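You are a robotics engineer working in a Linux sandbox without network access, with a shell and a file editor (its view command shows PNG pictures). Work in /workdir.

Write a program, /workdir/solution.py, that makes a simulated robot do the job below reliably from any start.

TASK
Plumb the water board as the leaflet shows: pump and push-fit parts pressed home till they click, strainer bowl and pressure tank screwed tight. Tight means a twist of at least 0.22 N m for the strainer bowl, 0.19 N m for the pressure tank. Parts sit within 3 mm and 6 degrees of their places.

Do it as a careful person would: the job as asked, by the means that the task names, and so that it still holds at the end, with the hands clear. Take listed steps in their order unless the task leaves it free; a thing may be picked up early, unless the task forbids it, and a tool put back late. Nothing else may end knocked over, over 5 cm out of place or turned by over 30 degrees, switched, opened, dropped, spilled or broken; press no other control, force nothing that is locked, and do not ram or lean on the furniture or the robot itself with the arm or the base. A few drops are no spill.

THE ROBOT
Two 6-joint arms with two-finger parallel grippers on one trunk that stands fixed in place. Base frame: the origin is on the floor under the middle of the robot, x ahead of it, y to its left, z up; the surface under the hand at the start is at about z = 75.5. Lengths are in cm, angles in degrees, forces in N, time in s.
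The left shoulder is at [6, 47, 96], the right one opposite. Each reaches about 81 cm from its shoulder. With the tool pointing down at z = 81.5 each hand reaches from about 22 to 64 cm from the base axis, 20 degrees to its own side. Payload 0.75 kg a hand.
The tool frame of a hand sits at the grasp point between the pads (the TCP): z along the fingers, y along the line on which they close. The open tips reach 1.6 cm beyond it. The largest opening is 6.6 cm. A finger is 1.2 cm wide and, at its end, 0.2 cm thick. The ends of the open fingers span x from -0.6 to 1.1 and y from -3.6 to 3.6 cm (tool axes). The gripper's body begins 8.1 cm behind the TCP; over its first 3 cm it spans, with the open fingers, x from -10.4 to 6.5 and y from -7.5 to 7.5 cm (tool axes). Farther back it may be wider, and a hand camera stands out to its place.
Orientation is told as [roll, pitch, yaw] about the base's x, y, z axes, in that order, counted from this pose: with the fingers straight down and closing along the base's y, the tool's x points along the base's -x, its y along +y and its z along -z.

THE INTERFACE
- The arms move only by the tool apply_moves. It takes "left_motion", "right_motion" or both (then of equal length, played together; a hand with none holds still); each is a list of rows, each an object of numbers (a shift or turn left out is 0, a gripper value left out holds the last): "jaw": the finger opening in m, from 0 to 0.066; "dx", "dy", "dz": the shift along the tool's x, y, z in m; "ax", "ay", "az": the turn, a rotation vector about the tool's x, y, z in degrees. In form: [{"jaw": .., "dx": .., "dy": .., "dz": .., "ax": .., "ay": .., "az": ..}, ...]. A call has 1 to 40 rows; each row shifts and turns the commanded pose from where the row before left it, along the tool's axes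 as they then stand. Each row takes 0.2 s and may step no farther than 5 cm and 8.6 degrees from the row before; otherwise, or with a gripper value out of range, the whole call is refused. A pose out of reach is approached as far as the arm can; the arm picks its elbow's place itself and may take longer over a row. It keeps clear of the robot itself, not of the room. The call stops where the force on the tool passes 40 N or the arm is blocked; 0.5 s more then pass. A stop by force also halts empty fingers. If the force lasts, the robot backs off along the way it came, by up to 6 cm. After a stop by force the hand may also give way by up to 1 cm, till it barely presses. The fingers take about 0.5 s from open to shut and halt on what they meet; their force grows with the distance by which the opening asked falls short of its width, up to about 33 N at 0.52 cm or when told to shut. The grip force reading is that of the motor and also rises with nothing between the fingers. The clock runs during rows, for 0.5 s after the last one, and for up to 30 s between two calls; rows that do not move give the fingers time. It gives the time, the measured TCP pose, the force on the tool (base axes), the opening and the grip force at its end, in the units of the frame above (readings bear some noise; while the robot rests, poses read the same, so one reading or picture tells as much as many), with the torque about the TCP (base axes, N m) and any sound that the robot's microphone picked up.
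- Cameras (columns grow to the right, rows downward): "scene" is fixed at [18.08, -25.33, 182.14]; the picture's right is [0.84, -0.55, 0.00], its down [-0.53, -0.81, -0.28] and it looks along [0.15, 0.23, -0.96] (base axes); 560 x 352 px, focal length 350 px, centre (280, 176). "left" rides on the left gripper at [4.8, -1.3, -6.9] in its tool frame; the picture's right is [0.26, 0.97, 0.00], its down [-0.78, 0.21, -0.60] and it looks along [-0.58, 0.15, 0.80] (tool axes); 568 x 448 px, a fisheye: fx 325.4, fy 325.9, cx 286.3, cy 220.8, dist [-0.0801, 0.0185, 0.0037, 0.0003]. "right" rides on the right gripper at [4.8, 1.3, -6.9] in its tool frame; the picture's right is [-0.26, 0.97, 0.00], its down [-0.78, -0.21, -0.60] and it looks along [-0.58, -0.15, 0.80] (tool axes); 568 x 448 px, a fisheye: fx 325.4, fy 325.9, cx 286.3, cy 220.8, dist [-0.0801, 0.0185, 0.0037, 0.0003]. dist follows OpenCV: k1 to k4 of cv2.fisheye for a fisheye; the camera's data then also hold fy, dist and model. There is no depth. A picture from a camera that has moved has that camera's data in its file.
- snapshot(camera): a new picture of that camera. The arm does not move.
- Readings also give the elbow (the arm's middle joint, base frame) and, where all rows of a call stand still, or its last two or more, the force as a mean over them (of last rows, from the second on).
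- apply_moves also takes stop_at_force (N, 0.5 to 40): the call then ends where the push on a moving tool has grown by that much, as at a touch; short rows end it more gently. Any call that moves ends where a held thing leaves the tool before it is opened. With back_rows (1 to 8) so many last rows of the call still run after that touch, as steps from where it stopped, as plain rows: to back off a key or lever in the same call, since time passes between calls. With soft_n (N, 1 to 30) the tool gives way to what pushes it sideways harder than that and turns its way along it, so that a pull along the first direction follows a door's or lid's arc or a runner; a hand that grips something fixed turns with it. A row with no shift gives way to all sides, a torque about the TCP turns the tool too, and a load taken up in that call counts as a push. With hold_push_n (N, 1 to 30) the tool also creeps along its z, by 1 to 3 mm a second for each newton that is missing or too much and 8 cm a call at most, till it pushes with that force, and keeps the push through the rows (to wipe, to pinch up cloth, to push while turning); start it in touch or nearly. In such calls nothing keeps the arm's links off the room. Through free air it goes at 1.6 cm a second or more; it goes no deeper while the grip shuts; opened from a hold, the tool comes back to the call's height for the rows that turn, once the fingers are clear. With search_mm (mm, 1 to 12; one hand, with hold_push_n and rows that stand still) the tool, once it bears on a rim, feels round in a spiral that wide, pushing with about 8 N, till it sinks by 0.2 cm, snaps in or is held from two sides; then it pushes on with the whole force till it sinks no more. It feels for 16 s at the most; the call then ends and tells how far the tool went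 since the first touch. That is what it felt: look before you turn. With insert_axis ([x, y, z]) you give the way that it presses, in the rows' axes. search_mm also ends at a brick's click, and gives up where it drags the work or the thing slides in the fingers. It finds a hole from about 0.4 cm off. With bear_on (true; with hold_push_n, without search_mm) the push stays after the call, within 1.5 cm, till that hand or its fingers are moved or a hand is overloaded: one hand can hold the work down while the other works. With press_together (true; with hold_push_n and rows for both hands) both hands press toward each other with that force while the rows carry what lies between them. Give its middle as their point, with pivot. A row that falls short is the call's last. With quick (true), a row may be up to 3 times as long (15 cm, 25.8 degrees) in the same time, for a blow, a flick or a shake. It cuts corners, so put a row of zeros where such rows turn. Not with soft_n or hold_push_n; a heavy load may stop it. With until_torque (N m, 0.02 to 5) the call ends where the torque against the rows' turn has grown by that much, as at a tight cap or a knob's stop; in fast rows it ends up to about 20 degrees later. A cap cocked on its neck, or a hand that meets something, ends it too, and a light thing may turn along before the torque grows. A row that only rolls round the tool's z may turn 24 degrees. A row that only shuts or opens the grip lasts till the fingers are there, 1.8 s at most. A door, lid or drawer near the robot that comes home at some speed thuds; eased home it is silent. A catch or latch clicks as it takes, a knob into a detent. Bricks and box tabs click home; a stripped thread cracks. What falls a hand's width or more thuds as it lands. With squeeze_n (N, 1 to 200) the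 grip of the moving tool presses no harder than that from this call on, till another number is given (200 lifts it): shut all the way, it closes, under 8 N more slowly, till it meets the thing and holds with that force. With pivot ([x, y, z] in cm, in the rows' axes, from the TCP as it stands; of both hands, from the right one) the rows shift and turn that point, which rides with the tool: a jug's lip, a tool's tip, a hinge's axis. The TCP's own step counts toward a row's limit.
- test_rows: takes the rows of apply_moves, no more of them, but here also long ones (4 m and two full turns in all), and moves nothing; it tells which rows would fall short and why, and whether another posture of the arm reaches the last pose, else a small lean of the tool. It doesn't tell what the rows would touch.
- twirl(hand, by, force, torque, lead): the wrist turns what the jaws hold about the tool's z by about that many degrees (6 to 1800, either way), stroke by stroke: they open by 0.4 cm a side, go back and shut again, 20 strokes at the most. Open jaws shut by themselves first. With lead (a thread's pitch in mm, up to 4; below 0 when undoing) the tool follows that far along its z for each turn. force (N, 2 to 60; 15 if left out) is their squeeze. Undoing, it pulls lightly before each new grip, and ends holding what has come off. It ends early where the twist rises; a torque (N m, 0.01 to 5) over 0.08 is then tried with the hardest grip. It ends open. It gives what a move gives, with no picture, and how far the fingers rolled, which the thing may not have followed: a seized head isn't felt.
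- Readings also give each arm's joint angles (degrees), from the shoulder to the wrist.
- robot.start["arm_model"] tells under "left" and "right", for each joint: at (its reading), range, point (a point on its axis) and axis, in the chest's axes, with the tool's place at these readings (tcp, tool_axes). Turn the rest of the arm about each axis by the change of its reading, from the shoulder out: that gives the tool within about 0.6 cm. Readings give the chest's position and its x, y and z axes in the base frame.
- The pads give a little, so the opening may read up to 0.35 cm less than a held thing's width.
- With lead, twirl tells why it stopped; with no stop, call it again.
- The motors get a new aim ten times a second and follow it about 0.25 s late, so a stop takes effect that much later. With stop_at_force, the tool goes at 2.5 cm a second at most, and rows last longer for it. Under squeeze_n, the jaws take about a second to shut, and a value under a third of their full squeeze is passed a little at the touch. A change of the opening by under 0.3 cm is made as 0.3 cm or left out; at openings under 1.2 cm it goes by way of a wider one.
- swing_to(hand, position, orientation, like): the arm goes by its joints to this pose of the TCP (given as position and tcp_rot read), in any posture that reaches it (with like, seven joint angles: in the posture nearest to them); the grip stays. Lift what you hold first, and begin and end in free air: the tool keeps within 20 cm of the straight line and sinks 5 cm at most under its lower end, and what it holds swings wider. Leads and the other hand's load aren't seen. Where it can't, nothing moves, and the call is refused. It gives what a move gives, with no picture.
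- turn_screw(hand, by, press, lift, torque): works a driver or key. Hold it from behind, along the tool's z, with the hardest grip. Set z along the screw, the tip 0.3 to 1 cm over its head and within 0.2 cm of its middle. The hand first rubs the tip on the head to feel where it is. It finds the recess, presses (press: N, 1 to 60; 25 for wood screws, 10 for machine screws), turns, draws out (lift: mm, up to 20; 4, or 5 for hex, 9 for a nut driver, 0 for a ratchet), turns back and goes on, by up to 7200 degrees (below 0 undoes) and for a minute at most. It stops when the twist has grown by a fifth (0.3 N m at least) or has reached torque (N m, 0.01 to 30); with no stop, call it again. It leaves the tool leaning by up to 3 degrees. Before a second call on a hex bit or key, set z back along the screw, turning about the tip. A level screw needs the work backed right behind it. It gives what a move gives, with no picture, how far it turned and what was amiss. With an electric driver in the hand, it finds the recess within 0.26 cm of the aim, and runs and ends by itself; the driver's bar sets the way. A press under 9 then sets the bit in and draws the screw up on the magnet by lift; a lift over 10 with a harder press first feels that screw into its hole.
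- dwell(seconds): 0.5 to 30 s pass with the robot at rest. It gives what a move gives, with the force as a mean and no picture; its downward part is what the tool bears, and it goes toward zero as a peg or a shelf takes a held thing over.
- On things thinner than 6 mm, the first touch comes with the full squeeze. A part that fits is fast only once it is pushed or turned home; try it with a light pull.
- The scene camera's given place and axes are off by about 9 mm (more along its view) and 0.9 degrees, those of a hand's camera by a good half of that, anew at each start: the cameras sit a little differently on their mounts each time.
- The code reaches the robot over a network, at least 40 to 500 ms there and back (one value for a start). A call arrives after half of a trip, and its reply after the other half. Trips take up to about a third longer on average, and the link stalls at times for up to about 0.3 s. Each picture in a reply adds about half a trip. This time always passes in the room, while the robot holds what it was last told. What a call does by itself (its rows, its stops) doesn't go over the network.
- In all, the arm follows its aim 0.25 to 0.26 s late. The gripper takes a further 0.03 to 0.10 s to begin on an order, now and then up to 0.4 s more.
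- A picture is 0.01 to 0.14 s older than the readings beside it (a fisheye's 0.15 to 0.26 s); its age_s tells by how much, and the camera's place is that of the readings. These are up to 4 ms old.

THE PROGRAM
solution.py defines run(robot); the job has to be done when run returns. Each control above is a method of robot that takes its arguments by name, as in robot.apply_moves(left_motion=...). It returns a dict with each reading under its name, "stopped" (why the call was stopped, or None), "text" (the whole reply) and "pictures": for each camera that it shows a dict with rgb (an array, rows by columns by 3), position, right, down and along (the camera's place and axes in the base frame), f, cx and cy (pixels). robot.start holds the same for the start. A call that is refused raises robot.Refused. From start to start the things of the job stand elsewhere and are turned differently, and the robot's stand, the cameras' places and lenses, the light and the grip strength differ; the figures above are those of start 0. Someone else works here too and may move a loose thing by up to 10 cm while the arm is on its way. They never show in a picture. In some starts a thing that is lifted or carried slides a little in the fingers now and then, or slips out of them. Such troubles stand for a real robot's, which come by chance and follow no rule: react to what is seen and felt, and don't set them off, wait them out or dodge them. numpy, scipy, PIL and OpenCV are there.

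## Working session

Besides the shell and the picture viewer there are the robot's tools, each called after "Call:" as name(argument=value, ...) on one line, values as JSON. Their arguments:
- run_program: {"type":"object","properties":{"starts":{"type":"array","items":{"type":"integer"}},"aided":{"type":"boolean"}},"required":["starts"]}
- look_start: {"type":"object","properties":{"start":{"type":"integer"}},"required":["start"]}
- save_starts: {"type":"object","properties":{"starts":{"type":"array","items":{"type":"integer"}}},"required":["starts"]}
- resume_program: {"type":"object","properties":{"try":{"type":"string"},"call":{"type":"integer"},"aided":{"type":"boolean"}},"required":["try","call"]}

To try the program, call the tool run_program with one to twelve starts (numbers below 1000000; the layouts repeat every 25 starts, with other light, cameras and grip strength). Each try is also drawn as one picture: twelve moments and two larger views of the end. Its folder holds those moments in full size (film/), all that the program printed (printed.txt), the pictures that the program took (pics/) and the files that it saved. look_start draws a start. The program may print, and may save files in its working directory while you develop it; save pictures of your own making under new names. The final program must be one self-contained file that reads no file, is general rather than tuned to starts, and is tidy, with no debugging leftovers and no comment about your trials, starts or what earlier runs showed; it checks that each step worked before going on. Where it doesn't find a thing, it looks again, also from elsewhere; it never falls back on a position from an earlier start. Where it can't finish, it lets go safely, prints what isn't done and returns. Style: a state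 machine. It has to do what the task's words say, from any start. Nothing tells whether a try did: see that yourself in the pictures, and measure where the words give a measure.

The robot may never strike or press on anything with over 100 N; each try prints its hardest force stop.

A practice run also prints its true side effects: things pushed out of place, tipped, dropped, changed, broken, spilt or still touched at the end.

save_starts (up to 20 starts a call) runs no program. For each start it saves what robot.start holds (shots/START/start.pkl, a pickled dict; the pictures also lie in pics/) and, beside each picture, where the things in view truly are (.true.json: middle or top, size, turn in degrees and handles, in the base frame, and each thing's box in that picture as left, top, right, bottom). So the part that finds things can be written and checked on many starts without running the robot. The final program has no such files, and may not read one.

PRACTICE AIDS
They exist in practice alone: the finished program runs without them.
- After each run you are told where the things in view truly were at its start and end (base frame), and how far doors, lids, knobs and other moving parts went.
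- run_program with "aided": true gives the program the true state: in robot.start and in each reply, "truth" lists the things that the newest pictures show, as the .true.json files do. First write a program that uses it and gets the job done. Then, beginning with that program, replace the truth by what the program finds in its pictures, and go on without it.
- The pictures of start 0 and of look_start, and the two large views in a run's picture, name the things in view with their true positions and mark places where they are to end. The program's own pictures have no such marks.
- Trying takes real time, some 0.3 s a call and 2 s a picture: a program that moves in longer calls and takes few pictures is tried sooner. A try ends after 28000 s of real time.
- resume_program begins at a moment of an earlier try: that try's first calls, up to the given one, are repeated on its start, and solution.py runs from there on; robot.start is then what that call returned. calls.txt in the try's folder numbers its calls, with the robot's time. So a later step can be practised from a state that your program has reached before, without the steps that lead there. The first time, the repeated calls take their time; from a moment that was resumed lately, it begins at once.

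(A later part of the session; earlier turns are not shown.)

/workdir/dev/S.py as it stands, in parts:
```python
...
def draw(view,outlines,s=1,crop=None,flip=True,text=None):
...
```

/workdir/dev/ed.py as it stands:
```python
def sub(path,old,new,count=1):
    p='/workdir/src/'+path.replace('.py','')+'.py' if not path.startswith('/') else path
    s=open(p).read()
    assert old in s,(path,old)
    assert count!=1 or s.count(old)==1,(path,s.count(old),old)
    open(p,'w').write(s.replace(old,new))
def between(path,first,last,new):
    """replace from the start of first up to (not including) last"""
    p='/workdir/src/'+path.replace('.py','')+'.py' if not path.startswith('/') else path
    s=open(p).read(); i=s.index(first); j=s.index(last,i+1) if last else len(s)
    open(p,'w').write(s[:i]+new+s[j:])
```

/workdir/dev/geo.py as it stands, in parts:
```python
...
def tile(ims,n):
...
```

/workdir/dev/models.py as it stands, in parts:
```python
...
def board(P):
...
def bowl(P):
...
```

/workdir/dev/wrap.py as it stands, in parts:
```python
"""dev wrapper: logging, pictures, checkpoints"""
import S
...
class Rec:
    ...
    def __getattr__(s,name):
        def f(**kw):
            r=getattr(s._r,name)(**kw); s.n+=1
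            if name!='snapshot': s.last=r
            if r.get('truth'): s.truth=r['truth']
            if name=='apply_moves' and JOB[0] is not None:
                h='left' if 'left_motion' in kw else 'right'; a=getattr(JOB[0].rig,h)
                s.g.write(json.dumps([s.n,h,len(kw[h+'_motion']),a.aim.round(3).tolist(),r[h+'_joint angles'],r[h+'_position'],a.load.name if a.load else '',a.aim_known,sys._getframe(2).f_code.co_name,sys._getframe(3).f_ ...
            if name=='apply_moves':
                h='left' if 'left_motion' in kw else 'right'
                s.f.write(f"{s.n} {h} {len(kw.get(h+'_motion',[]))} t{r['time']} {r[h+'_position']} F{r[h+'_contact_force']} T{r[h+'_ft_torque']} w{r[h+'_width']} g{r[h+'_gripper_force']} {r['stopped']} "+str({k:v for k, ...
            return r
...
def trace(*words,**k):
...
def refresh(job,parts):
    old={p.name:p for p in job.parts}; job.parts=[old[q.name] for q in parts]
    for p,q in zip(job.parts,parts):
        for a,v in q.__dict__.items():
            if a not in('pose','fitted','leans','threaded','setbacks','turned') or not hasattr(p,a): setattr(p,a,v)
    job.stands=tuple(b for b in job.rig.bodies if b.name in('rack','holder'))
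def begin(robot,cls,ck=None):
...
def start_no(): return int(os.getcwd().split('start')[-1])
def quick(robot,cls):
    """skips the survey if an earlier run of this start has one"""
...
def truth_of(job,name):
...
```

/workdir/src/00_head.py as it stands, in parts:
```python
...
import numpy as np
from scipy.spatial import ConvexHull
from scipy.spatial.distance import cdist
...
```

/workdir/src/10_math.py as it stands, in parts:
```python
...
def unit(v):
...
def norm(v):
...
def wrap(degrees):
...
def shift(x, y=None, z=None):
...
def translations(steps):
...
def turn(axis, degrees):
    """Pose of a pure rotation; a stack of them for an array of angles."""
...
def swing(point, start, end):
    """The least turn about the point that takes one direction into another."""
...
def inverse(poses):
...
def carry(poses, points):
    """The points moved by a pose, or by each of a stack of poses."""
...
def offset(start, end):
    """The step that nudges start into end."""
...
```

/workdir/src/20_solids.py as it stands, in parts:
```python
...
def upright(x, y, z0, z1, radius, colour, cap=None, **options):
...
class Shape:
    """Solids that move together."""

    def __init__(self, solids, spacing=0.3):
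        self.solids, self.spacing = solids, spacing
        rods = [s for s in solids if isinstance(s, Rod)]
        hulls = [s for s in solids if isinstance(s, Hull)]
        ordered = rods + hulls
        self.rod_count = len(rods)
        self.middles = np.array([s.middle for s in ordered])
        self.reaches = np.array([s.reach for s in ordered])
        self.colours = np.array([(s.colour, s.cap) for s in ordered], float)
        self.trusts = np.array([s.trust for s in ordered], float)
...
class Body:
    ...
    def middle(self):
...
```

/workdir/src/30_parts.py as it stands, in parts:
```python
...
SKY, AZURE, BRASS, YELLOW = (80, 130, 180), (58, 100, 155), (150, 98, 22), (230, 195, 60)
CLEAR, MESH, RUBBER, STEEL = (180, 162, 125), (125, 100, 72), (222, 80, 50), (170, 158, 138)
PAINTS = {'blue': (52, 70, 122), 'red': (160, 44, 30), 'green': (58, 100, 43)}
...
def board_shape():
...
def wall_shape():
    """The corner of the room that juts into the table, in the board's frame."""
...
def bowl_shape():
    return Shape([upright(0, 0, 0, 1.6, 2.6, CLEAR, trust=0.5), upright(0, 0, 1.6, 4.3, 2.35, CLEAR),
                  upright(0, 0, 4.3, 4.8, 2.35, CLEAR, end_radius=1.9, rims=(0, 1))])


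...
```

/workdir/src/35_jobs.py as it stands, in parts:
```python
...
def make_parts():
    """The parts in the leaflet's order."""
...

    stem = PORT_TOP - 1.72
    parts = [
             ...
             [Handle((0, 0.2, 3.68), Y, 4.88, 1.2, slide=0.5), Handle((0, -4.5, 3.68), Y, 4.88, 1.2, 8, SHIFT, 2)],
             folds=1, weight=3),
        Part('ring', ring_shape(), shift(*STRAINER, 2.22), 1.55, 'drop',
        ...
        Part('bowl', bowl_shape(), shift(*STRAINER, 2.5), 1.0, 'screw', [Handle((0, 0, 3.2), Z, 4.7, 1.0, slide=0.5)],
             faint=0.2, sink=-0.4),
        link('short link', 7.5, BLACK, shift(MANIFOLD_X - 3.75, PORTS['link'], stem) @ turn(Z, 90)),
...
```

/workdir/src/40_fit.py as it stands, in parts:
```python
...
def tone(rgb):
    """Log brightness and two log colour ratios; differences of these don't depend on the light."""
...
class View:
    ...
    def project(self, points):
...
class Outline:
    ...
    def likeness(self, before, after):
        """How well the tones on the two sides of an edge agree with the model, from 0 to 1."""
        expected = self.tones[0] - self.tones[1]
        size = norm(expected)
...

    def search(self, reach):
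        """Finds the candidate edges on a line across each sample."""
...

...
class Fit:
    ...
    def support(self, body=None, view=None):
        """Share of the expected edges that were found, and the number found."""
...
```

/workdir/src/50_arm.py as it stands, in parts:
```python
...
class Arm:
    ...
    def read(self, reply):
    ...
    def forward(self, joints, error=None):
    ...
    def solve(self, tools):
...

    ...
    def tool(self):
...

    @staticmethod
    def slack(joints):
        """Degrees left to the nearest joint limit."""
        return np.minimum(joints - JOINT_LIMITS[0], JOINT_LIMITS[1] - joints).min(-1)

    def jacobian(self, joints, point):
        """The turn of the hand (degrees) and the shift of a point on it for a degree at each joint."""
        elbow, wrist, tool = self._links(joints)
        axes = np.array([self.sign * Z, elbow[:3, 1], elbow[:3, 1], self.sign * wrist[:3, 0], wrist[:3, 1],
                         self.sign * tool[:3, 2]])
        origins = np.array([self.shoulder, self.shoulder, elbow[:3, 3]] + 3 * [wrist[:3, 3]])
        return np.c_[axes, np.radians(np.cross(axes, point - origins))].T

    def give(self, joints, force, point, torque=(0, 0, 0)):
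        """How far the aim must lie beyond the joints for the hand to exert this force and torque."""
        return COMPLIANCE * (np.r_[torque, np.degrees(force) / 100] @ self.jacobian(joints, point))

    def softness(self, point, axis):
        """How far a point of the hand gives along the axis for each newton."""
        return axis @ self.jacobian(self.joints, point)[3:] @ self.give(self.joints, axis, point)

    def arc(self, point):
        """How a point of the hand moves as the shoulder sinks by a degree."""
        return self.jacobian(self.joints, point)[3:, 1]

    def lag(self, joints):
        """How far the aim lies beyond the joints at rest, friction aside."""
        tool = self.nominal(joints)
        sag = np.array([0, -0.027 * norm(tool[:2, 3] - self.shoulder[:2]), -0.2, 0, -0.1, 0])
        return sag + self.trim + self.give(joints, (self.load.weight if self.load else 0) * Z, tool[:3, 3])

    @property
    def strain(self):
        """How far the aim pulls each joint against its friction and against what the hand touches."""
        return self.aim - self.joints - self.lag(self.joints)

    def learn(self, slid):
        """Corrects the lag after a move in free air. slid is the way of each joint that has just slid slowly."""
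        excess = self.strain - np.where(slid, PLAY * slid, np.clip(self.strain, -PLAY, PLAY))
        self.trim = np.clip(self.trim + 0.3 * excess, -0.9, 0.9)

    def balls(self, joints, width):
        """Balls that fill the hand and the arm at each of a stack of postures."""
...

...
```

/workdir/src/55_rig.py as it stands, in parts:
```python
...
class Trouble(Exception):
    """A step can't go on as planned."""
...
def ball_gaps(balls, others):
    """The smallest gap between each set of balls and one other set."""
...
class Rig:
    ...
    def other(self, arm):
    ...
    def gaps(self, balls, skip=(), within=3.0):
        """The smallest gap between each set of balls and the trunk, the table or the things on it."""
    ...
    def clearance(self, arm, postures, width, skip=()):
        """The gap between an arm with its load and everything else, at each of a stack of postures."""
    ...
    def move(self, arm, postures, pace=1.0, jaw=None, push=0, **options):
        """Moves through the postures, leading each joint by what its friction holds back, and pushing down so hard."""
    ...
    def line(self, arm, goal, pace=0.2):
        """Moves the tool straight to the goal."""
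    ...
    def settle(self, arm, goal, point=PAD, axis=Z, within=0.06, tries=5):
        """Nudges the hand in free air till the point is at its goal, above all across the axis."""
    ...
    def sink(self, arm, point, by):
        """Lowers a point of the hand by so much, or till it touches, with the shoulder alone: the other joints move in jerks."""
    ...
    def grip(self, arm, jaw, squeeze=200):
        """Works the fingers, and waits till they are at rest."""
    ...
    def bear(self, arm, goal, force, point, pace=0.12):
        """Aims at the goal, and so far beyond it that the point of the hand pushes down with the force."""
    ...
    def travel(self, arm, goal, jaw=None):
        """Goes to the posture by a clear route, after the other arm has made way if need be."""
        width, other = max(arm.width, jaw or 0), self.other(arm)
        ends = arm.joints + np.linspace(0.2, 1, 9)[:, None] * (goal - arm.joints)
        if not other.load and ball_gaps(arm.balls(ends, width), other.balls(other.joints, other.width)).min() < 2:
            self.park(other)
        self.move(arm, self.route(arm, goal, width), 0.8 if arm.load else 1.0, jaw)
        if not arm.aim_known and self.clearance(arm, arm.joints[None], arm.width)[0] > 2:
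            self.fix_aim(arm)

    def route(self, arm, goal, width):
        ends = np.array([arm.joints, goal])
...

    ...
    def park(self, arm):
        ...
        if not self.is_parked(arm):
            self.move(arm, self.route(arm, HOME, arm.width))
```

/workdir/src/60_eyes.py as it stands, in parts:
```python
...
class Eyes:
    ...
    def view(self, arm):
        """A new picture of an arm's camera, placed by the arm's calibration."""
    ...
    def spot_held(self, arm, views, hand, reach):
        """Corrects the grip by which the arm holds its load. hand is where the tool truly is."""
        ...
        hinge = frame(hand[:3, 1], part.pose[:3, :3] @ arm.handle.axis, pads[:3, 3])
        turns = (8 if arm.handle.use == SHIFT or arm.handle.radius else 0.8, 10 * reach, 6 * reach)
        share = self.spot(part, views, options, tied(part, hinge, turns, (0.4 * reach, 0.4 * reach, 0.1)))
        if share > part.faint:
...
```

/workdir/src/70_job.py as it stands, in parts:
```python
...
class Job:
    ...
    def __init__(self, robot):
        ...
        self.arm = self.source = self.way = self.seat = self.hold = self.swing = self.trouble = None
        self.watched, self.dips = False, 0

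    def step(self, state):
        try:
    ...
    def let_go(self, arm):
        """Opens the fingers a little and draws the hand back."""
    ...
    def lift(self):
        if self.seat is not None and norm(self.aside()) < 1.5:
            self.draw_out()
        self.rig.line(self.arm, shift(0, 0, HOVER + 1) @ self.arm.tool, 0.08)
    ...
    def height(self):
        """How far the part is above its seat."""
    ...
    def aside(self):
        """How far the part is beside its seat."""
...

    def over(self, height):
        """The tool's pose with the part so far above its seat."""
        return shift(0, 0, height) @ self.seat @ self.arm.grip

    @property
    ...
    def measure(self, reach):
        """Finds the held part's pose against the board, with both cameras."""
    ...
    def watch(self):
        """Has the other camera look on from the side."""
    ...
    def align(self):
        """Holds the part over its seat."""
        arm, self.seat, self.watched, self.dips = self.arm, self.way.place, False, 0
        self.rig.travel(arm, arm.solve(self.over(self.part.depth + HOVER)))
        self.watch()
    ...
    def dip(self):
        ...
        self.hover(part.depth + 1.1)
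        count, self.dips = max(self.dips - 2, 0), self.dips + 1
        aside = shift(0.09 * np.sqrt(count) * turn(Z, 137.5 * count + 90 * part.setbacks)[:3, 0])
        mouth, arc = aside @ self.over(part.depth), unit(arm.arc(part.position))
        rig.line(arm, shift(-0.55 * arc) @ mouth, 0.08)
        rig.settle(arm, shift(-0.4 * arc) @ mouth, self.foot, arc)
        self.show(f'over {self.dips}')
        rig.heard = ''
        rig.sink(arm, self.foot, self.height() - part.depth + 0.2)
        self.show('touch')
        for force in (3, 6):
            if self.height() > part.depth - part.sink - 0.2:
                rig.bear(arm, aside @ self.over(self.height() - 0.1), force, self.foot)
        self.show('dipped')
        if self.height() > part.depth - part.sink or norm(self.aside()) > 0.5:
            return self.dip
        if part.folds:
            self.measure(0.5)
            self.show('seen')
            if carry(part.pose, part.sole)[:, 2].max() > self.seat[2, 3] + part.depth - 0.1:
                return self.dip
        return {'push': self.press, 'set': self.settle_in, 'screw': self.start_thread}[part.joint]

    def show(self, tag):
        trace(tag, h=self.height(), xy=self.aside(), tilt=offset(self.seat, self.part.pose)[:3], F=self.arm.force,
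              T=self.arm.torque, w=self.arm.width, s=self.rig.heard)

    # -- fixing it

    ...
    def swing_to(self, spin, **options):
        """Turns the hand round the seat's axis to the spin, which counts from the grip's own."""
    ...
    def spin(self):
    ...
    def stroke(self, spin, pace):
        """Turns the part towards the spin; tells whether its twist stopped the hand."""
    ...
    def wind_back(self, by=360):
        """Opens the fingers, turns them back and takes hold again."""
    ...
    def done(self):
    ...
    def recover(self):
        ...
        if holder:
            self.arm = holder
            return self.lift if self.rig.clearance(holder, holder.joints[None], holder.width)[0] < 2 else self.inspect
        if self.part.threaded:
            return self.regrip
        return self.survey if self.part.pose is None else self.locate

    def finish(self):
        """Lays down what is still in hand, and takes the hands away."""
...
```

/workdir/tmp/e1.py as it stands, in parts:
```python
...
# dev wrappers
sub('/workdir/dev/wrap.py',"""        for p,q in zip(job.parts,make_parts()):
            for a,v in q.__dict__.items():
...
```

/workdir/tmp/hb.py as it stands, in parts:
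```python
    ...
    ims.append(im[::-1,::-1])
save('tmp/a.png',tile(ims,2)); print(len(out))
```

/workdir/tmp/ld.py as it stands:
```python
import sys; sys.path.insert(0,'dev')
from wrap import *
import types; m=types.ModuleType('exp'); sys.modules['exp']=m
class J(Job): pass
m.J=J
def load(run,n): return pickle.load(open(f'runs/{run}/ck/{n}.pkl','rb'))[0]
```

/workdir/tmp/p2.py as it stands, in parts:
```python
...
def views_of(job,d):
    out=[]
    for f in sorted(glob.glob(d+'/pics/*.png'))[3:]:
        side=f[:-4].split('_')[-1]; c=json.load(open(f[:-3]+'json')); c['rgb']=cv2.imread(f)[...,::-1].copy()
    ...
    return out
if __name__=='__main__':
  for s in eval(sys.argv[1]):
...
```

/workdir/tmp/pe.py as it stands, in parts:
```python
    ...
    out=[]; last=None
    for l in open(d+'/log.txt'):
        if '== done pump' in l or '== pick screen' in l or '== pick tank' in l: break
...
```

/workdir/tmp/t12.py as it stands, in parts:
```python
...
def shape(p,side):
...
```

```bash
cd /workdir && cat > tmp/e2.py <<'EOF'
import sys; sys.path.insert(0,'dev')
from ed import *
sub('20_solids','''    """Solids that move together."""

    def __init__(self, solids, spacing=0.3):
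        self.solids, self.spacing = solids, spacing
''','''    """Solids that move together. A clear shape only veils what lies behind it."""

    def __init__(self, solids, spacing=0.3, clear=False):
        self.solids, self.spacing, self.clear = solids, spacing, clear
''')
sub('30_parts',"""                  upright(0, 0, 4.3, 4.8, 2.35, CLEAR, end_radius=1.9, rims=(0, 1))])""",
"""                  upright(0, 0, 4.3, 4.8, 2.35, CLEAR, end_radius=1.9, rims=(0, 1))], clear=True)""")
sub('30_parts',"CLEAR, MESH, RUBBER, STEEL = (180, 162, 125), (125, 100, 72), (222, 80, 50), (170, 158, 138)",
 "CLEAR, VEIL, MESH, RUBBER, STEEL = (180, 162, 125), (141, 137, 125), (125, 100, 72), (222, 80, 50), (170, 158, 138)")
between('40_fit',"        expected = self.tones[0] - self.tones[1]","    def search(",'''        sides = self.tones
        if self.body.shape.clear:
            behind = np.where(self.own[0, :, None], after, before)
            veiled = tone((np.exp(behind @ np.linalg.inv(TONE_AXES)) - 14 + VEIL) / 2)
            sides = [np.where(own[:, None], veiled, behind) for own in self.own]
        expected, seen = sides[0] - sides[1], before - after
        size, strength = norm(expected), dot(seen, unit(expected))
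        score = np.clip(strength / np.clip(0.4 * size, 0.1, 0.45), 0, 1) * (strength / (norm(seen) + 1e-6)) ** 2
        for side, tones, own in zip((before, after), sides, self.own):
            spread = np.where(own, 0.35, 0.7) + 0.3 * norm(tones[..., 1:])
            score = score * np.exp(-0.5 * (norm(side[..., 1:] - tones[..., 1:]) / spread) ** 2)
        return score

''')
EOF
python3 tmp/e2.py; cat > tmp/bw.py <<'EOF'
from ld import *
import glob,re
import wrap as W
class Fake:
    truth=None; n=0
    def __init__(s,d): s.d=d; s.q=[]
    def snapshot(s,camera):
        f=s.q.pop(0); assert camera in f,(camera,f)
        c=json.load(open(f[:-3]+'json')); c['rgb']=cv2.imread(f)[...,::-1].copy()
        return {'pictures':{camera:c}}
FITS=[]
def tr(*w,**k):
    if w[0]=='spot': FITS.append(k['fit'])
S.trace=tr
def fresh(job):
    refresh(job,make_parts())
    job.rig.bodies[1].shape=wall_shape(); job.board.shape=board_shape()
    for b in job.rig.bodies: b.shape.__dict__.setdefault('clear',False)
ims=[]
if __name__=='__main__':
  for s in (12,13,15,16):
    d=f'runs/038_start{s}'; L=open(d+'/log.txt').read()
    n=int(re.search(r'(\d+) == inspect bowl',L)[1]); job=load(d[5:],n); fresh(job); arm=job.arm; p=job.part
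    pics=sorted(glob.glob(d+'/pics/*.png'),key=lambda f:int(os.path.basename(f).split('_')[0]))
    num=lambda f:int(os.path.basename(f).split('_')[0])
    F=job.rig.robot=Fake(d); off=[num(f) for f in pics]
    k=[i for i,f in enumerate(pics) if num(f)>=n-1000]
    g0=arm.grip.copy()
    # find the first picture after the lift
    first=int(re.search(r'== inspect bowl.*\n *(\d+) spot',L)[1])
    idx=len(re.findall(r'^ *\d+ (?:anchor)',L[:0]))
    calls=[l for l in open(d+'/calls.txt') if 'snapshot' in l]
    j=[int(l.split()[0].strip(':.')) for l in calls].index(first-1000)
    F.q=pics[len(pics)-len(calls)+j:]
    job.eyes.spot_held(arm,[job.eyes.view(arm)],arm.tool,0.6)
    def rep(tag):
        f=FITS[-1]; vs=list(dict.fromkeys(o.view for o in f.outlines))
        print(s,tag,'shares',[round(f.support(view=v)[0],2) for v in vs],'grip change',offset(inverse(g0),inverse(arm.grip@inverse(arm.bias))))
        return [draw(v,f.outlines,2,crop=(v.project(p.middle),110)) for v in vs]
    arm.bias=np.eye(4); ims+=rep('lift')
    job.measure(.8); rep('align'); job.measure(.4); ims+=rep('dip')
  cv2.imwrite('tmp/a.png',tile(ims,3)[...,::-1].copy()[:,:])
EOF
python3 tmp/bw.py 2>&1 | tail -20
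```

```text
12 lift shares [np.float64(0.61)] grip change [-0.37  2.13  1.93  0.21  0.02 -0.3 ]
12 align shares [np.float64(0.79), np.float64(0.86)] grip change [-0.15 -1.19 -5.26  0.23  0.01 -0.15]
12 dip shares [np.float64(0.85), np.float64(0.64)] grip change [-0.39 -0.39 -5.13  0.18  0.02 -0.02]
13 lift shares [np.float64(0.72)] grip change [ 0.04  9.11 -4.56  0.01  0.09 -0.06]
13 align shares [np.float64(0.87), np.float64(0.59)] grip change [ -0.69   0.73 -12.45  -0.07   0.08  -0.25]
13 dip shares [np.float64(0.84)] grip change [ -1.13  -0.5  -12.74  -0.1    0.12   0.07]
15 lift shares [np.float64(0.64)] grip change [-0.44  4.71  0.65  0.25  0.04 -0.3 ]
15 align shares [np.float64(0.76), np.float64(0.66)] grip change [ 0.66  0.15 -1.27  0.2  -0.01 -0.06]
15 dip shares [np.float64(0.87), np.float64(0.82)] grip change [ 1.37  0.32  0.82  0.18 -0.03 -0.35]
16 lift shares [np.float64(0.66)] grip change [-1.63  5.8   7.03  0.33  0.09 -0.11]
16 align shares [np.float64(0.77), np.float64(0.72)] grip change [-2.14  5.54  2.82  0.38  0.1  -0.17]
16 dip shares [np.float64(0.71), np.float64(0.65)] grip change [-2.01  4.69  2.53  0.3   0.09 -0.09]
```

View /workdir/tmp/a.png

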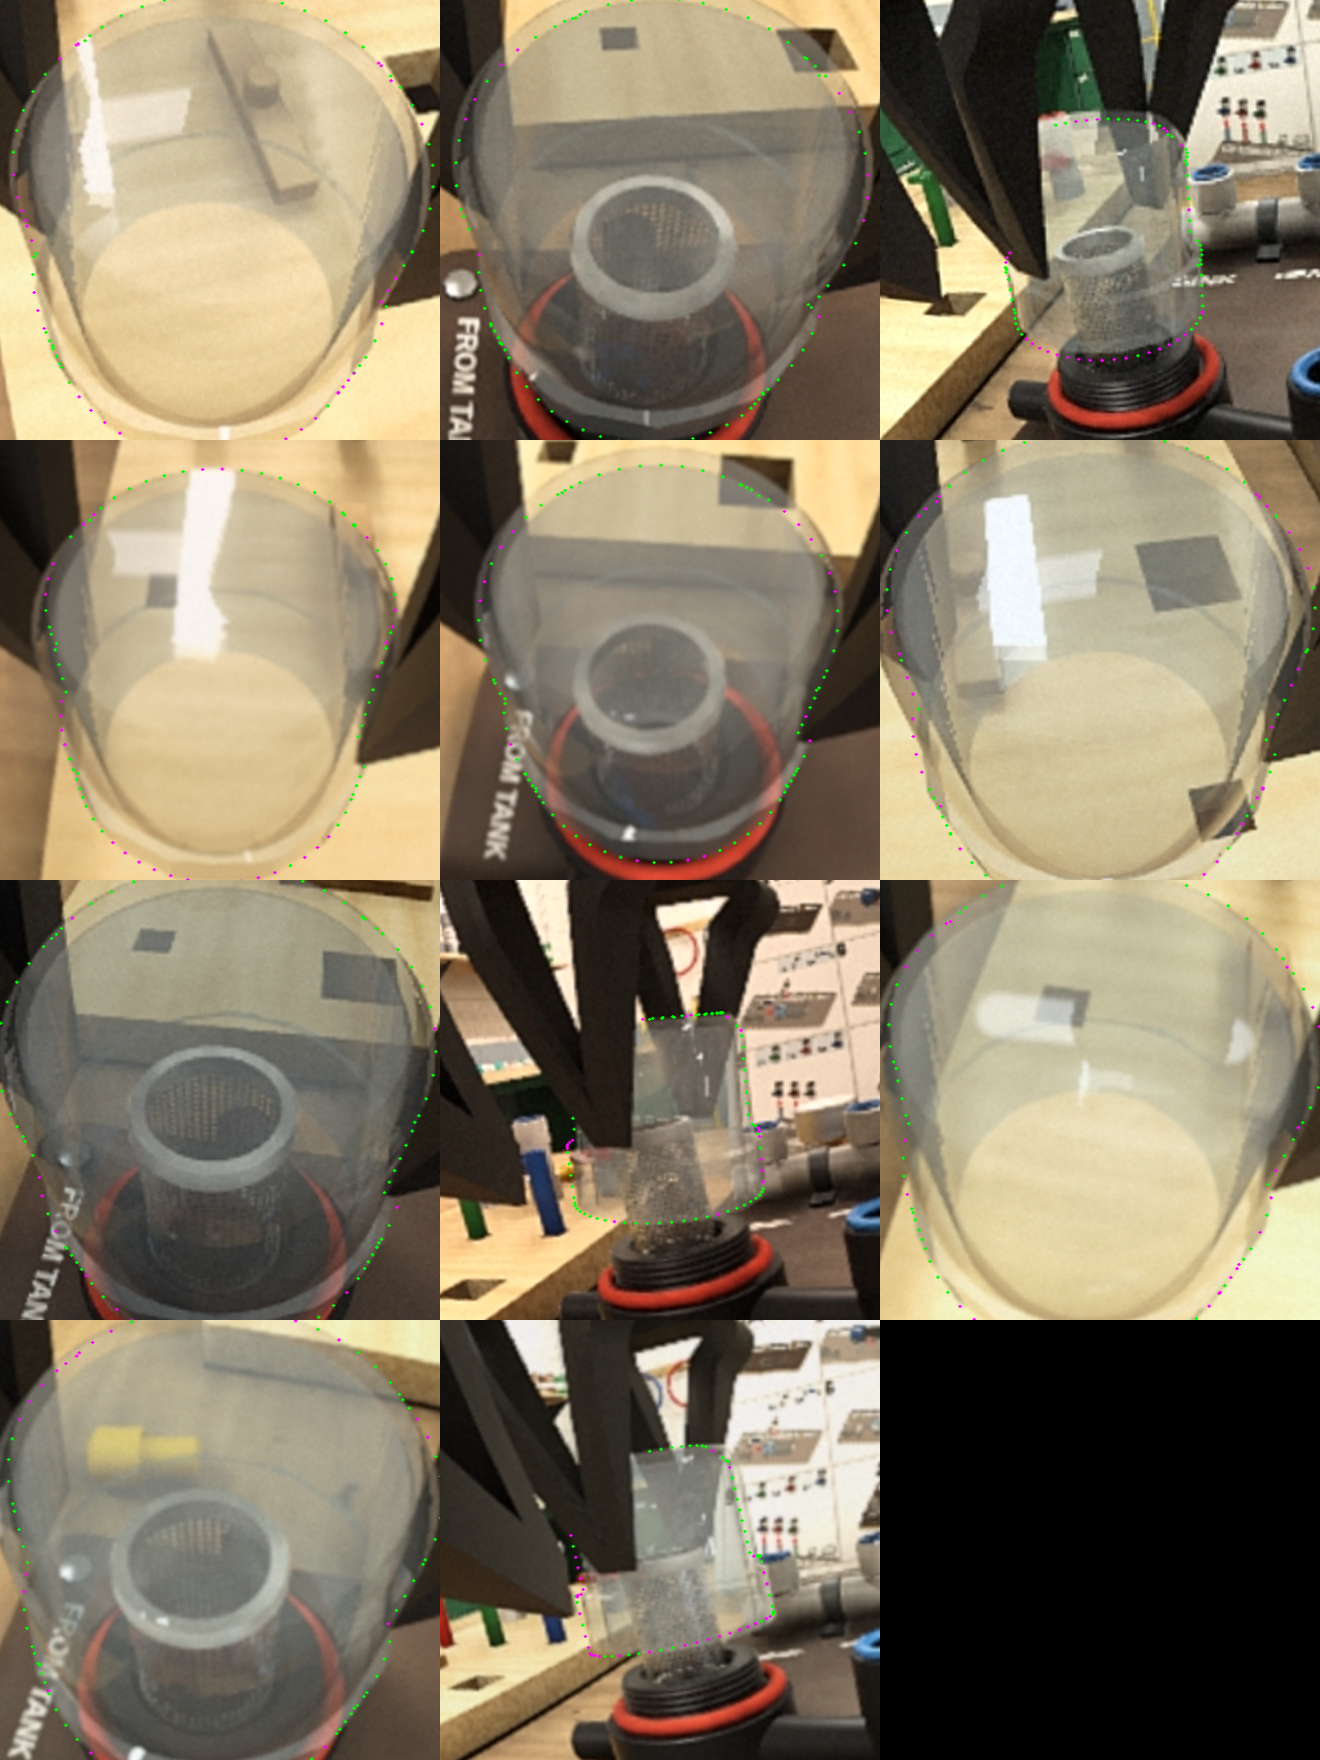

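```bash
cd /workdir && cat > tmp/e3.py <<'EOF'
import sys; sys.path.insert(0,'dev')
from ed import *
sub('30_parts',"upright(0, 0, 0, 1.6, 2.6, CLEAR, trust=0.5)","upright(0, 0, 0, 1.6, 2.56, CLEAR)")
sub('60_eyes',"""        turns = (8 if arm.handle.use == SHIFT or arm.handle.radius else 0.8, 10 * reach, 6 * reach)
""","""        turns = np.array([8 if arm.handle.use == SHIFT or arm.handle.radius else 0.8, 10 * reach, 6 * reach])
        turns *= 0.1 * len(views) if part.shape.clear else 1
""")
sub('00_head',"from scipy.spatial import ConvexHull","from scipy.sparse.csgraph import dijkstra\nfrom scipy.spatial import ConvexHull")
between('55_rig',"    def route(self, arm, goal, width):","    @staticmethod\n    def is_parked",'''    @staticmethod
    def waypoints(arm, ends):
        """Postures behind, above and round both ends of a route, and high over its middle."""
        random, lifts = np.random.default_rng(0), np.array([(0, -1, 0, 0, 0.5, 0), (0, -1.5, 1, 0, 0.3, 0)])
        backs = translations(np.outer((3, 6, 10, 16), -Z))
        found = [arm.solve(tool @ backs) for tool in arm.forward(ends)]
        found += [ends + size * lift for size in (4, 8, 14, 22, 32) for lift in lifts]
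        found += [ends + random.normal(size=(2, 6)) * 5 + random.uniform(0, 12) * lifts[1] for _ in range(14)]
        found += [ends.mean(0) + random.normal(size=(12, 6)) * 15 + 35 * lifts[1]]
        return np.clip(np.vstack(found), *JOINT_LIMITS)

    def route(self, arm, goal, width):
        """The shortest clear way to the posture. The farther from its ends, the more room it keeps."""
        ends = np.array([arm.joints, goal])
        tips, room = arm.forward(ends)[:, :3, 3], self.clearance(arm, ends, width)

        def clear(postures):
            away = norm(arm.forward(postures)[:, None, :3, 3] - tips)
            wanted = np.minimum((np.minimum(room, 1.5) - 0.15 + 0.15 * away).min(1), 2.5)
            return self.clearance(arm, postures, width) >= wanted

        @functools.cache
        def passable(first, last):
            shares = np.linspace(0, 1, int(np.ceil(lengths[first, last] / 2)) + 2)[1:-1, None]
            return clear(nodes[first] + shares * (nodes[last] - nodes[first])).all()

        nodes = self.waypoints(arm, ends)
        nodes = np.vstack([ends, nodes[clear(nodes)]])
        lengths = np.abs(nodes - nodes[:, None]) @ (1.2, 1.2, 0.9, 0.3, 0.4, 0.2) + 2
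        for _ in range(400):
            onward, path = dijkstra(lengths, indices=1, return_predecessors=True)[1], [0]
            while path[-1] != 1 and onward[0] >= 0:
                path.append(onward[path[-1]])
            blocked = next((edge for edge in zip(path, path[1:]) if not passable(*edge)), None)
            if not blocked:
                break
            lengths[blocked] = lengths[blocked[::-1]] = np.inf
        if blocked or len(path) < 2:
            raise Trouble(f'no clear route for the {arm.side} arm')
        return nodes[path[1:]]

''')
sub('70_job',"""        return shift(0, 0, height) @ self.seat @ self.arm.grip
""","""        return shift(*self.aslant, height) @ self.seat @ self.arm.grip
""".replace('aslant','beside'))
sub('70_job',"self.watched, self.dips = False, 0\n\n    def step","self.watched, self.dips, self.beside = False, 0, np.zeros(2)\n\n    def step")
sub('70_job',"""        arm, self.seat, self.watched, self.dips = self.arm, self.way.place, False, 0
""","""        arm, self.seat = self.arm, self.way.place
        self.watched, self.dips, self.beside = False, 0, np.zeros(2)
""")
between('70_job',"        count, self.dips = max(self.dips - 2","    def show(self, tag):",'''        count, self.dips = max(self.dips - 2, 0), self.dips + 1
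        self.beside = 0.09 * np.sqrt(count) * turn(Z, 137.5 * count + 90 * part.setbacks)[:2, 0]
        mouth, arc = self.over(part.depth), unit(arm.arc(part.position))
        rig.line(arm, shift(-0.55 * arc) @ mouth, 0.08)
        rig.settle(arm, shift(-0.4 * arc) @ mouth, self.foot, arc)
        self.show(f'over {self.dips}')
        rig.heard = ''
        rig.sink(arm, self.foot, self.height() - part.depth + 0.2)
        self.show('touch')
        return self.enter

    def enter(self):
        """Leans on the part till all of its lower end is in the seat's mouth. A wide one may tip in the fingers instead."""
        arm, part = self.arm, self.part
        for force in (3, 6, 6):
            self.rig.bear(arm, self.over(self.height() - 0.1), force, self.foot)
            self.show('dipped')
            if norm(self.aside()) > 0.6:
                break
            if part.folds and self.height() < part.depth - part.sink:
                self.measure(0.5)
                self.show('seen')
            if carry(part.pose, part.sole)[:, 2].max() < self.seat[2, 3] + part.depth - part.sink:
                return {'push': self.press, 'set': self.settle_in, 'screw': self.start_thread}[part.joint]
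        return self.dip

''')
sub('35_jobs',"folds=1, weight=3),","folds=1, weight=3, sink=0.12),")
sub('35_jobs',"faint=0.2, sink=-0.4),","faint=0.3, sink=-0.2),")
sub('70_job',"""            self.arm = holder
            return self.lift if""","""            self.arm = holder
            if self.is_at_seat() and self.height() < self.part.depth - self.part.sink and self.part.setbacks % 3:
                return self.look_again
            return self.lift if""")
sub('70_job',"""    def finish(self):""","""    def look_again(self):
        \"\"\"Measures a part that is part way in, to go on from there.\"\"\"
        self.watch()
        self.measure(0.8)
        return self.enter

    def finish(self):""")
sub('70_job',"        if self.seat is not None and norm(self.aside()) < 1.5:\n","        if self.is_at_seat():\n")
sub('70_job',"""    def over(self, height):""","""    def is_at_seat(self):
        return self.seat is not None and norm(self.aside()) < 1.5

    def over(self, height):""")
sub('/workdir/dev/wrap.py',"    job.stands=tuple(","    job.__dict__.setdefault('beside',np.zeros(2))\n    for b in job.rig.bodies: b.shape.__dict__.setdefault('clear',False)\n    job.stands=tuple(")
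EOF
python3 tmp/e3.py; cat > tmp/r1.py <<'EOF'
from ld import *
for run,n in (('038_start14',1075),('038_start22',1089)):
    job=load(run,n); refresh(job,make_parts()); rig=job.rig; a=rig.left; b=rig.right
    t=time.process_time(); print(rig.route(a,HOME,a.width),time.process_time()-t)
    t=time.process_time(); print(rig.route(a,a.joints,a.width),time.process_time()-t)
EOF
python3 tmp/r1.py; python3 tmp/bw.py
```

```text
12 lift shares [np.float64(0.47)] grip change [ 0.06  0.15 -0.01 -0.21 -0.17  0.04]
12 align shares [np.float64(0.82), np.float64(0.59)] grip change [-0.1   0.39 -0.1   0.21  0.01 -0.01]
12 dip shares [np.float64(0.87), np.float64(0.59)] grip change [-0.16  0.57 -0.09  0.22  0.02 -0.  ]
13 lift shares [np.float64(0.62)] grip change [-0.05  0.51  0.02 -0.04  0.02 -0.29]
13 align shares [np.float64(0.77), np.float64(0.5)] grip change [-0.27  0.61  0.01 -0.04  0.07  0.06]
13 dip shares [np.float64(0.83)] grip change [-0.33  0.62  0.01 -0.03  0.07  0.05]
15 lift shares [np.float64(0.71)] grip change [ 0.05  0.65 -0.03  0.23  0.03 -0.39]
15 align shares [np.float64(0.77), np.float64(0.7)] grip change [ 0.07  0.35  0.16  0.22  0.02 -0.06]
15 dip shares [np.float64(0.79), np.float64(0.76)] grip change [ 0.47  0.71  0.14  0.23  0.01 -0.36]
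16 lift shares [np.float64(0.7)] grip change [-0.02  0.96  0.03  0.34  0.02 -0.23]
16 align shares [np.float64(0.88), np.float64(0.48)] grip change [-0.09  1.26  0.05  0.33  0.02 -0.23]
16 dip shares [np.float64(0.84), np.float64(0.78)] grip change [ 0.05  0.94  0.07  0.31  0.02 -0.19]Traceback (most recent call last):
  File "/workdir/tmp/r1.py", line 4, in <module>
    t=time.process_time(); print(rig.route(a,HOME,a.width),time.process_time()-t)
                                 ~~~~~~~~~^^^^^^^^^^^^^^^^
  File "/workdir/src/55_rig.py", line 231, in route
    raise Trouble(f'no clear route for the {arm.side} arm')
S.Trouble: no clear route for the left arm
```

```bash
cd /workdir && cat > tmp/r2.py <<'EOF'
from ld import *
job=load('038_start14',1075); refresh(job,make_parts()); rig=job.rig; a=rig.left; b=rig.right
ends=np.array([a.joints,HOME]); N=np.vstack([ends,rig.waypoints(a,ends)])
B=a.balls(N,a.width)
print(rig.gaps(B,[]).round(1)); print(ball_gaps(B,b.balls(b.joints,b.width)).round(1)); print(norm(a.forward(N)[:,:3,3]-a.tool[:3,3]).round(0))
print(N[2:6]); print(a.tool[:3,2])
for k in (2,3,4,5):
    q=N[0]+np.linspace(0,1,6)[:,None]*(N[k]-N[0]); print(rig.clearance(a,q,a.width))
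EOF
python3 tmp/r2.py
```

```text
[ 3.   3.   3.   2.1  2.5  3.   3.   3.   3.   3.   3.   3.   3.   3.   3.   3.   3.   3.   3.   3.   3.   3.   3.   3.   3.   3.   3.   3.   3.   3.   3.   3.   3.   3.   3.   3.   1.9  3.   3.
  3.  -1.6  3.  -3.8  3.   3.   3.   3.   3.   2.1  3.   3.   3.   3.   3.   3.   3.   2.1  3.   3.   3.   3.   3.   3.   3.   3.   3.   3.   3.   3.   3. ]
[ 1.9 32.6  2.6  3.3  5.7 10.6 34.2 35.9 38.5 42.7 -1.1 33.7 -0.3 33.4 -2.5 34.9  0.  34.3 -0.1 36.8  0.2 35.6  4.5 39.4  4.9 37.3 12.8 42.8 12.9 39.1  1.7 33.3 -0.8 32.2 -0.7 33.9  5.5 30.3 -1.2
 38.9  1.5 29.4  2.3 32.7  3.6 38.   3.7 35.6  6.5 40.2  1.6 32.4 -0.4 34.3  1.6 35.9  4.2 38.2 30.  49.4 26.7 43.7 37.3 31.9 25.2 28.6 33.4 65.4 32.6 41.9]
[ 0. 46.  3.  6. 10. 16. 48. 50. 53. 57.  4. 47.  4. 47.  8. 49.  8. 47. 14. 50. 13. 48. 21. 53. 20. 49. 30. 56. 28. 49.  9. 47. 12. 44. 15. 47.  8. 42.  3. 52.  9. 43.  9. 46. 12. 52. 16. 48.  9.
 53. 11. 46. 11. 47. 17. 47.  6. 51. 43. 65. 43. 58. 50. 47. 47. 48. 44. 82. 44. 56.]
[[ 77.93  42.17  88.31 -72.26  66.87  77.42]
 [ 80.98  39.72  89.33 -70.1   69.57  76.94]
 [ 85.1   36.87  89.79 -67.24  73.52  76.06]
 [ 91.28  33.59  88.56 -63.26  80.13  74.43]]
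[ 0.84  0.05 -0.54]
[1.92 2.19 2.31 2.4  2.51 2.62]
[1.92 2.29 2.47 2.69 2.3  2.1 ]
[1.92 2.35 2.6  2.16 2.13 2.46]
[1.92 2.41 2.25 2.48 3.   3.  ]
```

```bash
cd /workdir && cat > tmp/e4.py <<'EOF'
import sys; sys.path.insert(0,'dev')
from ed import *
sub('55_rig',"""        self.move(arm, self.route(arm, goal, width), 0.8 if arm.load else 1.0, jaw)
""","""        self.go(arm, goal, jaw)
""")
sub('55_rig',"""        width, other = max(arm.width, jaw or 0), self.other(arm)
        ends = arm.joints + np.linspace(0.2, 1, 9)[:, None] * (goal - arm.joints)
        if not other.load and ball_gaps(arm.balls(ends, width), other""","""        other, ends = self.other(arm), arm.joints + np.linspace(0.2, 1, 9)[:, None] * (goal - arm.joints)
        if not other.load and ball_gaps(arm.balls(ends, OPEN), other""")
sub('55_rig',"""    @staticmethod
    def waypoints(""","""    def go(self, arm, goal, jaw=None):
        \"\"\"Takes a roomy route if there is one, else a narrow one slowly.\"\"\"
        for margin, pace in ((2.5, 0.8 if arm.load else 1.0), (1.5, 0.45), (0.7, 0.25)):
            postures = self.route(arm, goal, max(arm.width, jaw or 0), margin)
            if postures is not None:
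                return self.move(arm, postures, pace, jaw)
        raise Trouble(f'no clear route for the {arm.side} arm')

    @staticmethod
    def waypoints(""")
sub('55_rig','''    def route(self, arm, goal, width):
        """The shortest clear way to the posture. The farther from its ends, the more room it keeps."""''',
'''    def route(self, arm, goal, width, margin):
        """The shortest way to the posture that keeps the margin, except near its ends."""''')
sub('55_rig',"wanted = np.minimum((np.minimum(room, 1.5) - 0.15 + 0.15 * away).min(1), 2.5)","wanted = np.minimum((np.minimum(room, 0.6 * margin) - 0.15 + 0.06 * margin * away).min(1), margin)")
between('55_rig',"        for _ in range(400):","    @staticmethod\n    def is_parked","""        for _ in range(150):
            onward, path = dijkstra(lengths, indices=1, return_predecessors=True)[1], [0]
            if onward[0] < 0:
                break
            while path[-1] != 1:
                path.append(onward[path[-1]])
            blocked = next((edge for edge in zip(path, path[1:]) if not passable(*edge)), None)
            if not blocked:
                return nodes[path[1:]]
            lengths[blocked] = lengths[blocked[::-1]] = np.inf
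        return None

""")
sub('55_rig',"self.move(arm, self.route(arm, HOME, arm.width))","self.go(arm, HOME)")
EOF
python3 tmp/e4.py; cat > tmp/r1.py <<'EOF'
from ld import *
for run,n in (('038_start14',1075),('038_start22',1089)):
    job=load(run,n); refresh(job,make_parts()); rig=job.rig; a=rig.left; b=rig.right
    for m in (2.5,1.5):
        t=time.process_time(); print(rig.route(a,HOME,a.width,m),time.process_time()-t)
    t=time.process_time(); print(rig.route(a,a.joints,a.width,2.5),time.process_time()-t)
EOF
python3 tmp/r1.py; cat > dev/exp.py <<'EOF'
from wrap import *
import wrap as W
class J(Job):
    def screw(self):
        part,arm,rig=self.part,self.arm,self.rig
        while part.turned<760:
            if self.spin()-self.swing[0]<25: self.wind_back()
            self.stroke(max(self.swing[0],self.spin()-(790-part.turned)),1.0)
        self.wind_back(); base=part.turned+self.spin(); hard=0
        for k in range(40):
            if self.spin()-self.swing[0]<10: break
            try: self.swing_to(self.spin()-8,pace=0.4,push=3)
            except Trouble as e: trace('TROUBLE',str(e)[:80]); break
            self.eyes.view(arm)
            trace('curve',base-self.spin(),T=arm.torque[2],xy=self.aside(),w=arm.width,yaw=truth_of(self,'bowl')[0][2],s6=arm.strain[5],s=rig.heard)
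            if norm(self.aside())>1.0: break
        self.let_go(arm)
        return self.done
def drive(job,state,until):
    while state and state!=until:
        W.enter(job,state); state=job.step(state)
        if state==job.finish: return False
    return True
def only(job,name):
    p=[p for p in job.parts if p.name==name][0]; job.parts.remove(p); job.parts.insert(0,p); job.part=p; job.seat=None
    ok=drive(job,job.pick,job.done)
    if ok: job.done()
    else: job.finish()
    trace('END',name,ok,truth_of(job,name)); return ok
def run(robot):
    S.PATIENCE=3; s=start_no()
    job,state=quick(robot,J)
    if s in (14,22): only(job,'pump')
    else: only(job,'ring') and only(job,'screen') and only(job,'bowl')
EOF
grep -E "^10(4[0-9]|5[0-9]|6[0-6]) " runs/038_start12/log.txt | grep -vE "settle|creep|anchor" | cut -c1-190 | head -20;  python3 tmp/pt.py 038 '[17]' screen 40 'gripped|way|over|dipped|in|rests|TROUBLE|take|located'
```

```text
None 1.50834043
[[ 78.57  34.51 102.25 -70.43  71.51  78.09]
 [ 10.   -25.   115.     0.    70.     0.  ]] 0.12276535700000002
[[ 74.94  44.86  86.71 -74.37  64.37  77.71]] 0.018802817000000083
None 1.4693877340000001
[[ 79.65  34.55 103.81 -67.6   70.   129.75]
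 [ 10.   -25.   115.     0.    70.     0.  ]] 0.10711420099999991
[[ 76.02  44.91  88.27 -71.54  62.87 129.37]] 0.017118167000000017
1040 spot share=0.98 n=76 step=[-0.01 0.10 -0.04 -0.05 0.06 -0.14] pic=13 err=[-0.06 0.20 -0.13] tilt 0.2/0
1042 spot share=0.98 n=64 step=[-0.10 0.11 -0.14 -0.00 0.02 0.02] pic=14 err=[-0.06 0.22 -0.11] tilt 0.3/0
1047 gripped miss=[0.17 -0.07 0.11 -0.00 0.03 -0.07] width=0.38 wanted=0.40 lean=0.00 tilt=0.37 q=[22.62 27.33 109.80 -0.79 43.29 10.00]
1047 == lift ring t=70.40 cpu=4.01 real=07:12:17
1048 == inspect ring t=74.40 cpu=4.03 real=07:12:29
1049 spot share=0.97 n=51 step=[0.67 0.16 -0.85 0.02 -0.08 0.31] pic=15 err=[-0.02 0.19 -0.03] tilt 1.5/1
1049 way pass 26.83 lean=0.71 w=0.41
1049 == hand_over ring t=74.40 cpu=4.71 real=07:12:33
1052 spot share=0.85 n=45 step=[0.31 -0.02 0.69 0.01 -0.00 0.01] pic=16 err=[0.07 0.10 0.03] tilt 38.6/38
1052 take right handle=Handle(middle=(0, 0, 0.2), axis=array([0., 0., 1.]), diameter=0.4, bite=0.45, cost=0, use=0, slide=0, slant=(-4, 4), play=1.4, radius=2.32) at=[35.87 0.20 100.43] tilt
1054 spot share=0.91 n=64 step=[0.38 0.03 0.52 0.05 0.06 0.13] pic=17 err=[0.11 0.18 0.12] tilt 38.6/39
1056 spot share=0.90 n=60 step=[-0.01 0.20 0.46 0.04 -0.02 -0.05] pic=18 err=[0.15 0.23 0.15] tilt 38.7/39
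1065 gripped miss=[-0.22 -0.30 -0.07 0.08 -0.07 -0.10] width=0.46 wanted=0.40 lean=140.00 tilt=104.22 q=[40.36 35.56 102.04 116.08 84.44 19.80]
--- 17
1083 take left handle=Handle(middle=(0, 0, 3.2), axis=array([0., 0., 1.]), diameter=np.float64(2.3), bite=.7, cost=np.float64(1.635703057799202), use=0, slide=.4, slant=(
1088 TROUBLE something is in the way of the left arm
1100 located [69.13 12.48 76.03]
1100 take left handle=Handle(middle=(0, 0, 3.2), axis=array([0., 0., 1.]), diameter=2.3, bite=.7, cost=0, use=0, slide=.4, slant=(-4, 4), play=1.4, radius=0) at=[69.13 12
1113 gripped  width=2.36 wanted=2.30 lean=40.00 tilt=39.00 q=32,67,41,-18,32,-160
1115 way fix 2.69 lean=32.94 w=2.36
1129 over 1 h=1.29 [.10 -.04] t0.1,.5 F-10,5,4 Tz-.19 w=2.32 s=snap
1133 dipped h=.19 [.01 .03] t0.0,.2 F10,-5,3 Tz-.15 w=2.32
1133 in h=.19 [.01 .03] t0.0,.2 F10,-5,3 Tz-.15 w=2.32
1137 rests h=.42 [.76 2.05] t20.4,-3.8 F-3,-0,-8 Tz0.17 w=3.40
1137 TROUBLE the screen does not lie in its seat
1149 located [37.14 12.01 75.20]
1149 take right handle=Handle(middle=(0, 0, .8), axis=array([0., 0., 1.]), diameter=2.3, bite=.7, cost=1, use=1, slide=.4, slant=(-4, 4), play=1.4, radius=0) at=[37.14 12
1160 gripped  width=2.28 wanted=2.30 lean=120.00 tilt=29.60 q=60,60,54,12,38,-20
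1162 way pass 14.15 lean=120.49 w=2.28
1165 take left handle=Handle(middle=(0, 0, 3.2), axis=array([0., 0., 1.]), diameter=2.3, bite=.7, cost=0, use=0, slide=.4, slant=(-4, 4), play=1.4, radius=0) at=[36.19 2.
1167 TROUBLE the screen is not in its place
1169 way pass 14.92 lean=121.53 w=2.28
1171 take left handle=Handle(middle=(0, 0, 3.2), axis=array([0., 0., 1.]), diameter=2.3, bite=.7, cost=0, use=0, slide=.4, slant=(-4, 4), play=1.4, radius=0) at=[36.39 2.
1186 gripped  width=2.28 wanted=2.30 lean=.00 tilt=92.18 q=35,29,103,103,75,-63
1190 way fix 1.20 lean=.70 w=2.28
1203 over 1 h=1.25 [.12 -.17] t0.2,.3 F-10,8,0 Tz0.03 w=2.28
1206 dipped h=.16 [-.11 .06] t0.4,.7 F16,-13,-4 Tz-.03 w=2.28
1206 in h=.16 [-.11 .06] t0.4,.7 F16,-13,-4 Tz-.03 w=2.28
1210 rests h=.04 [.06 .12] t1.5,-1.7 F-1,2,-8 Tz0.02 w=3.40
```

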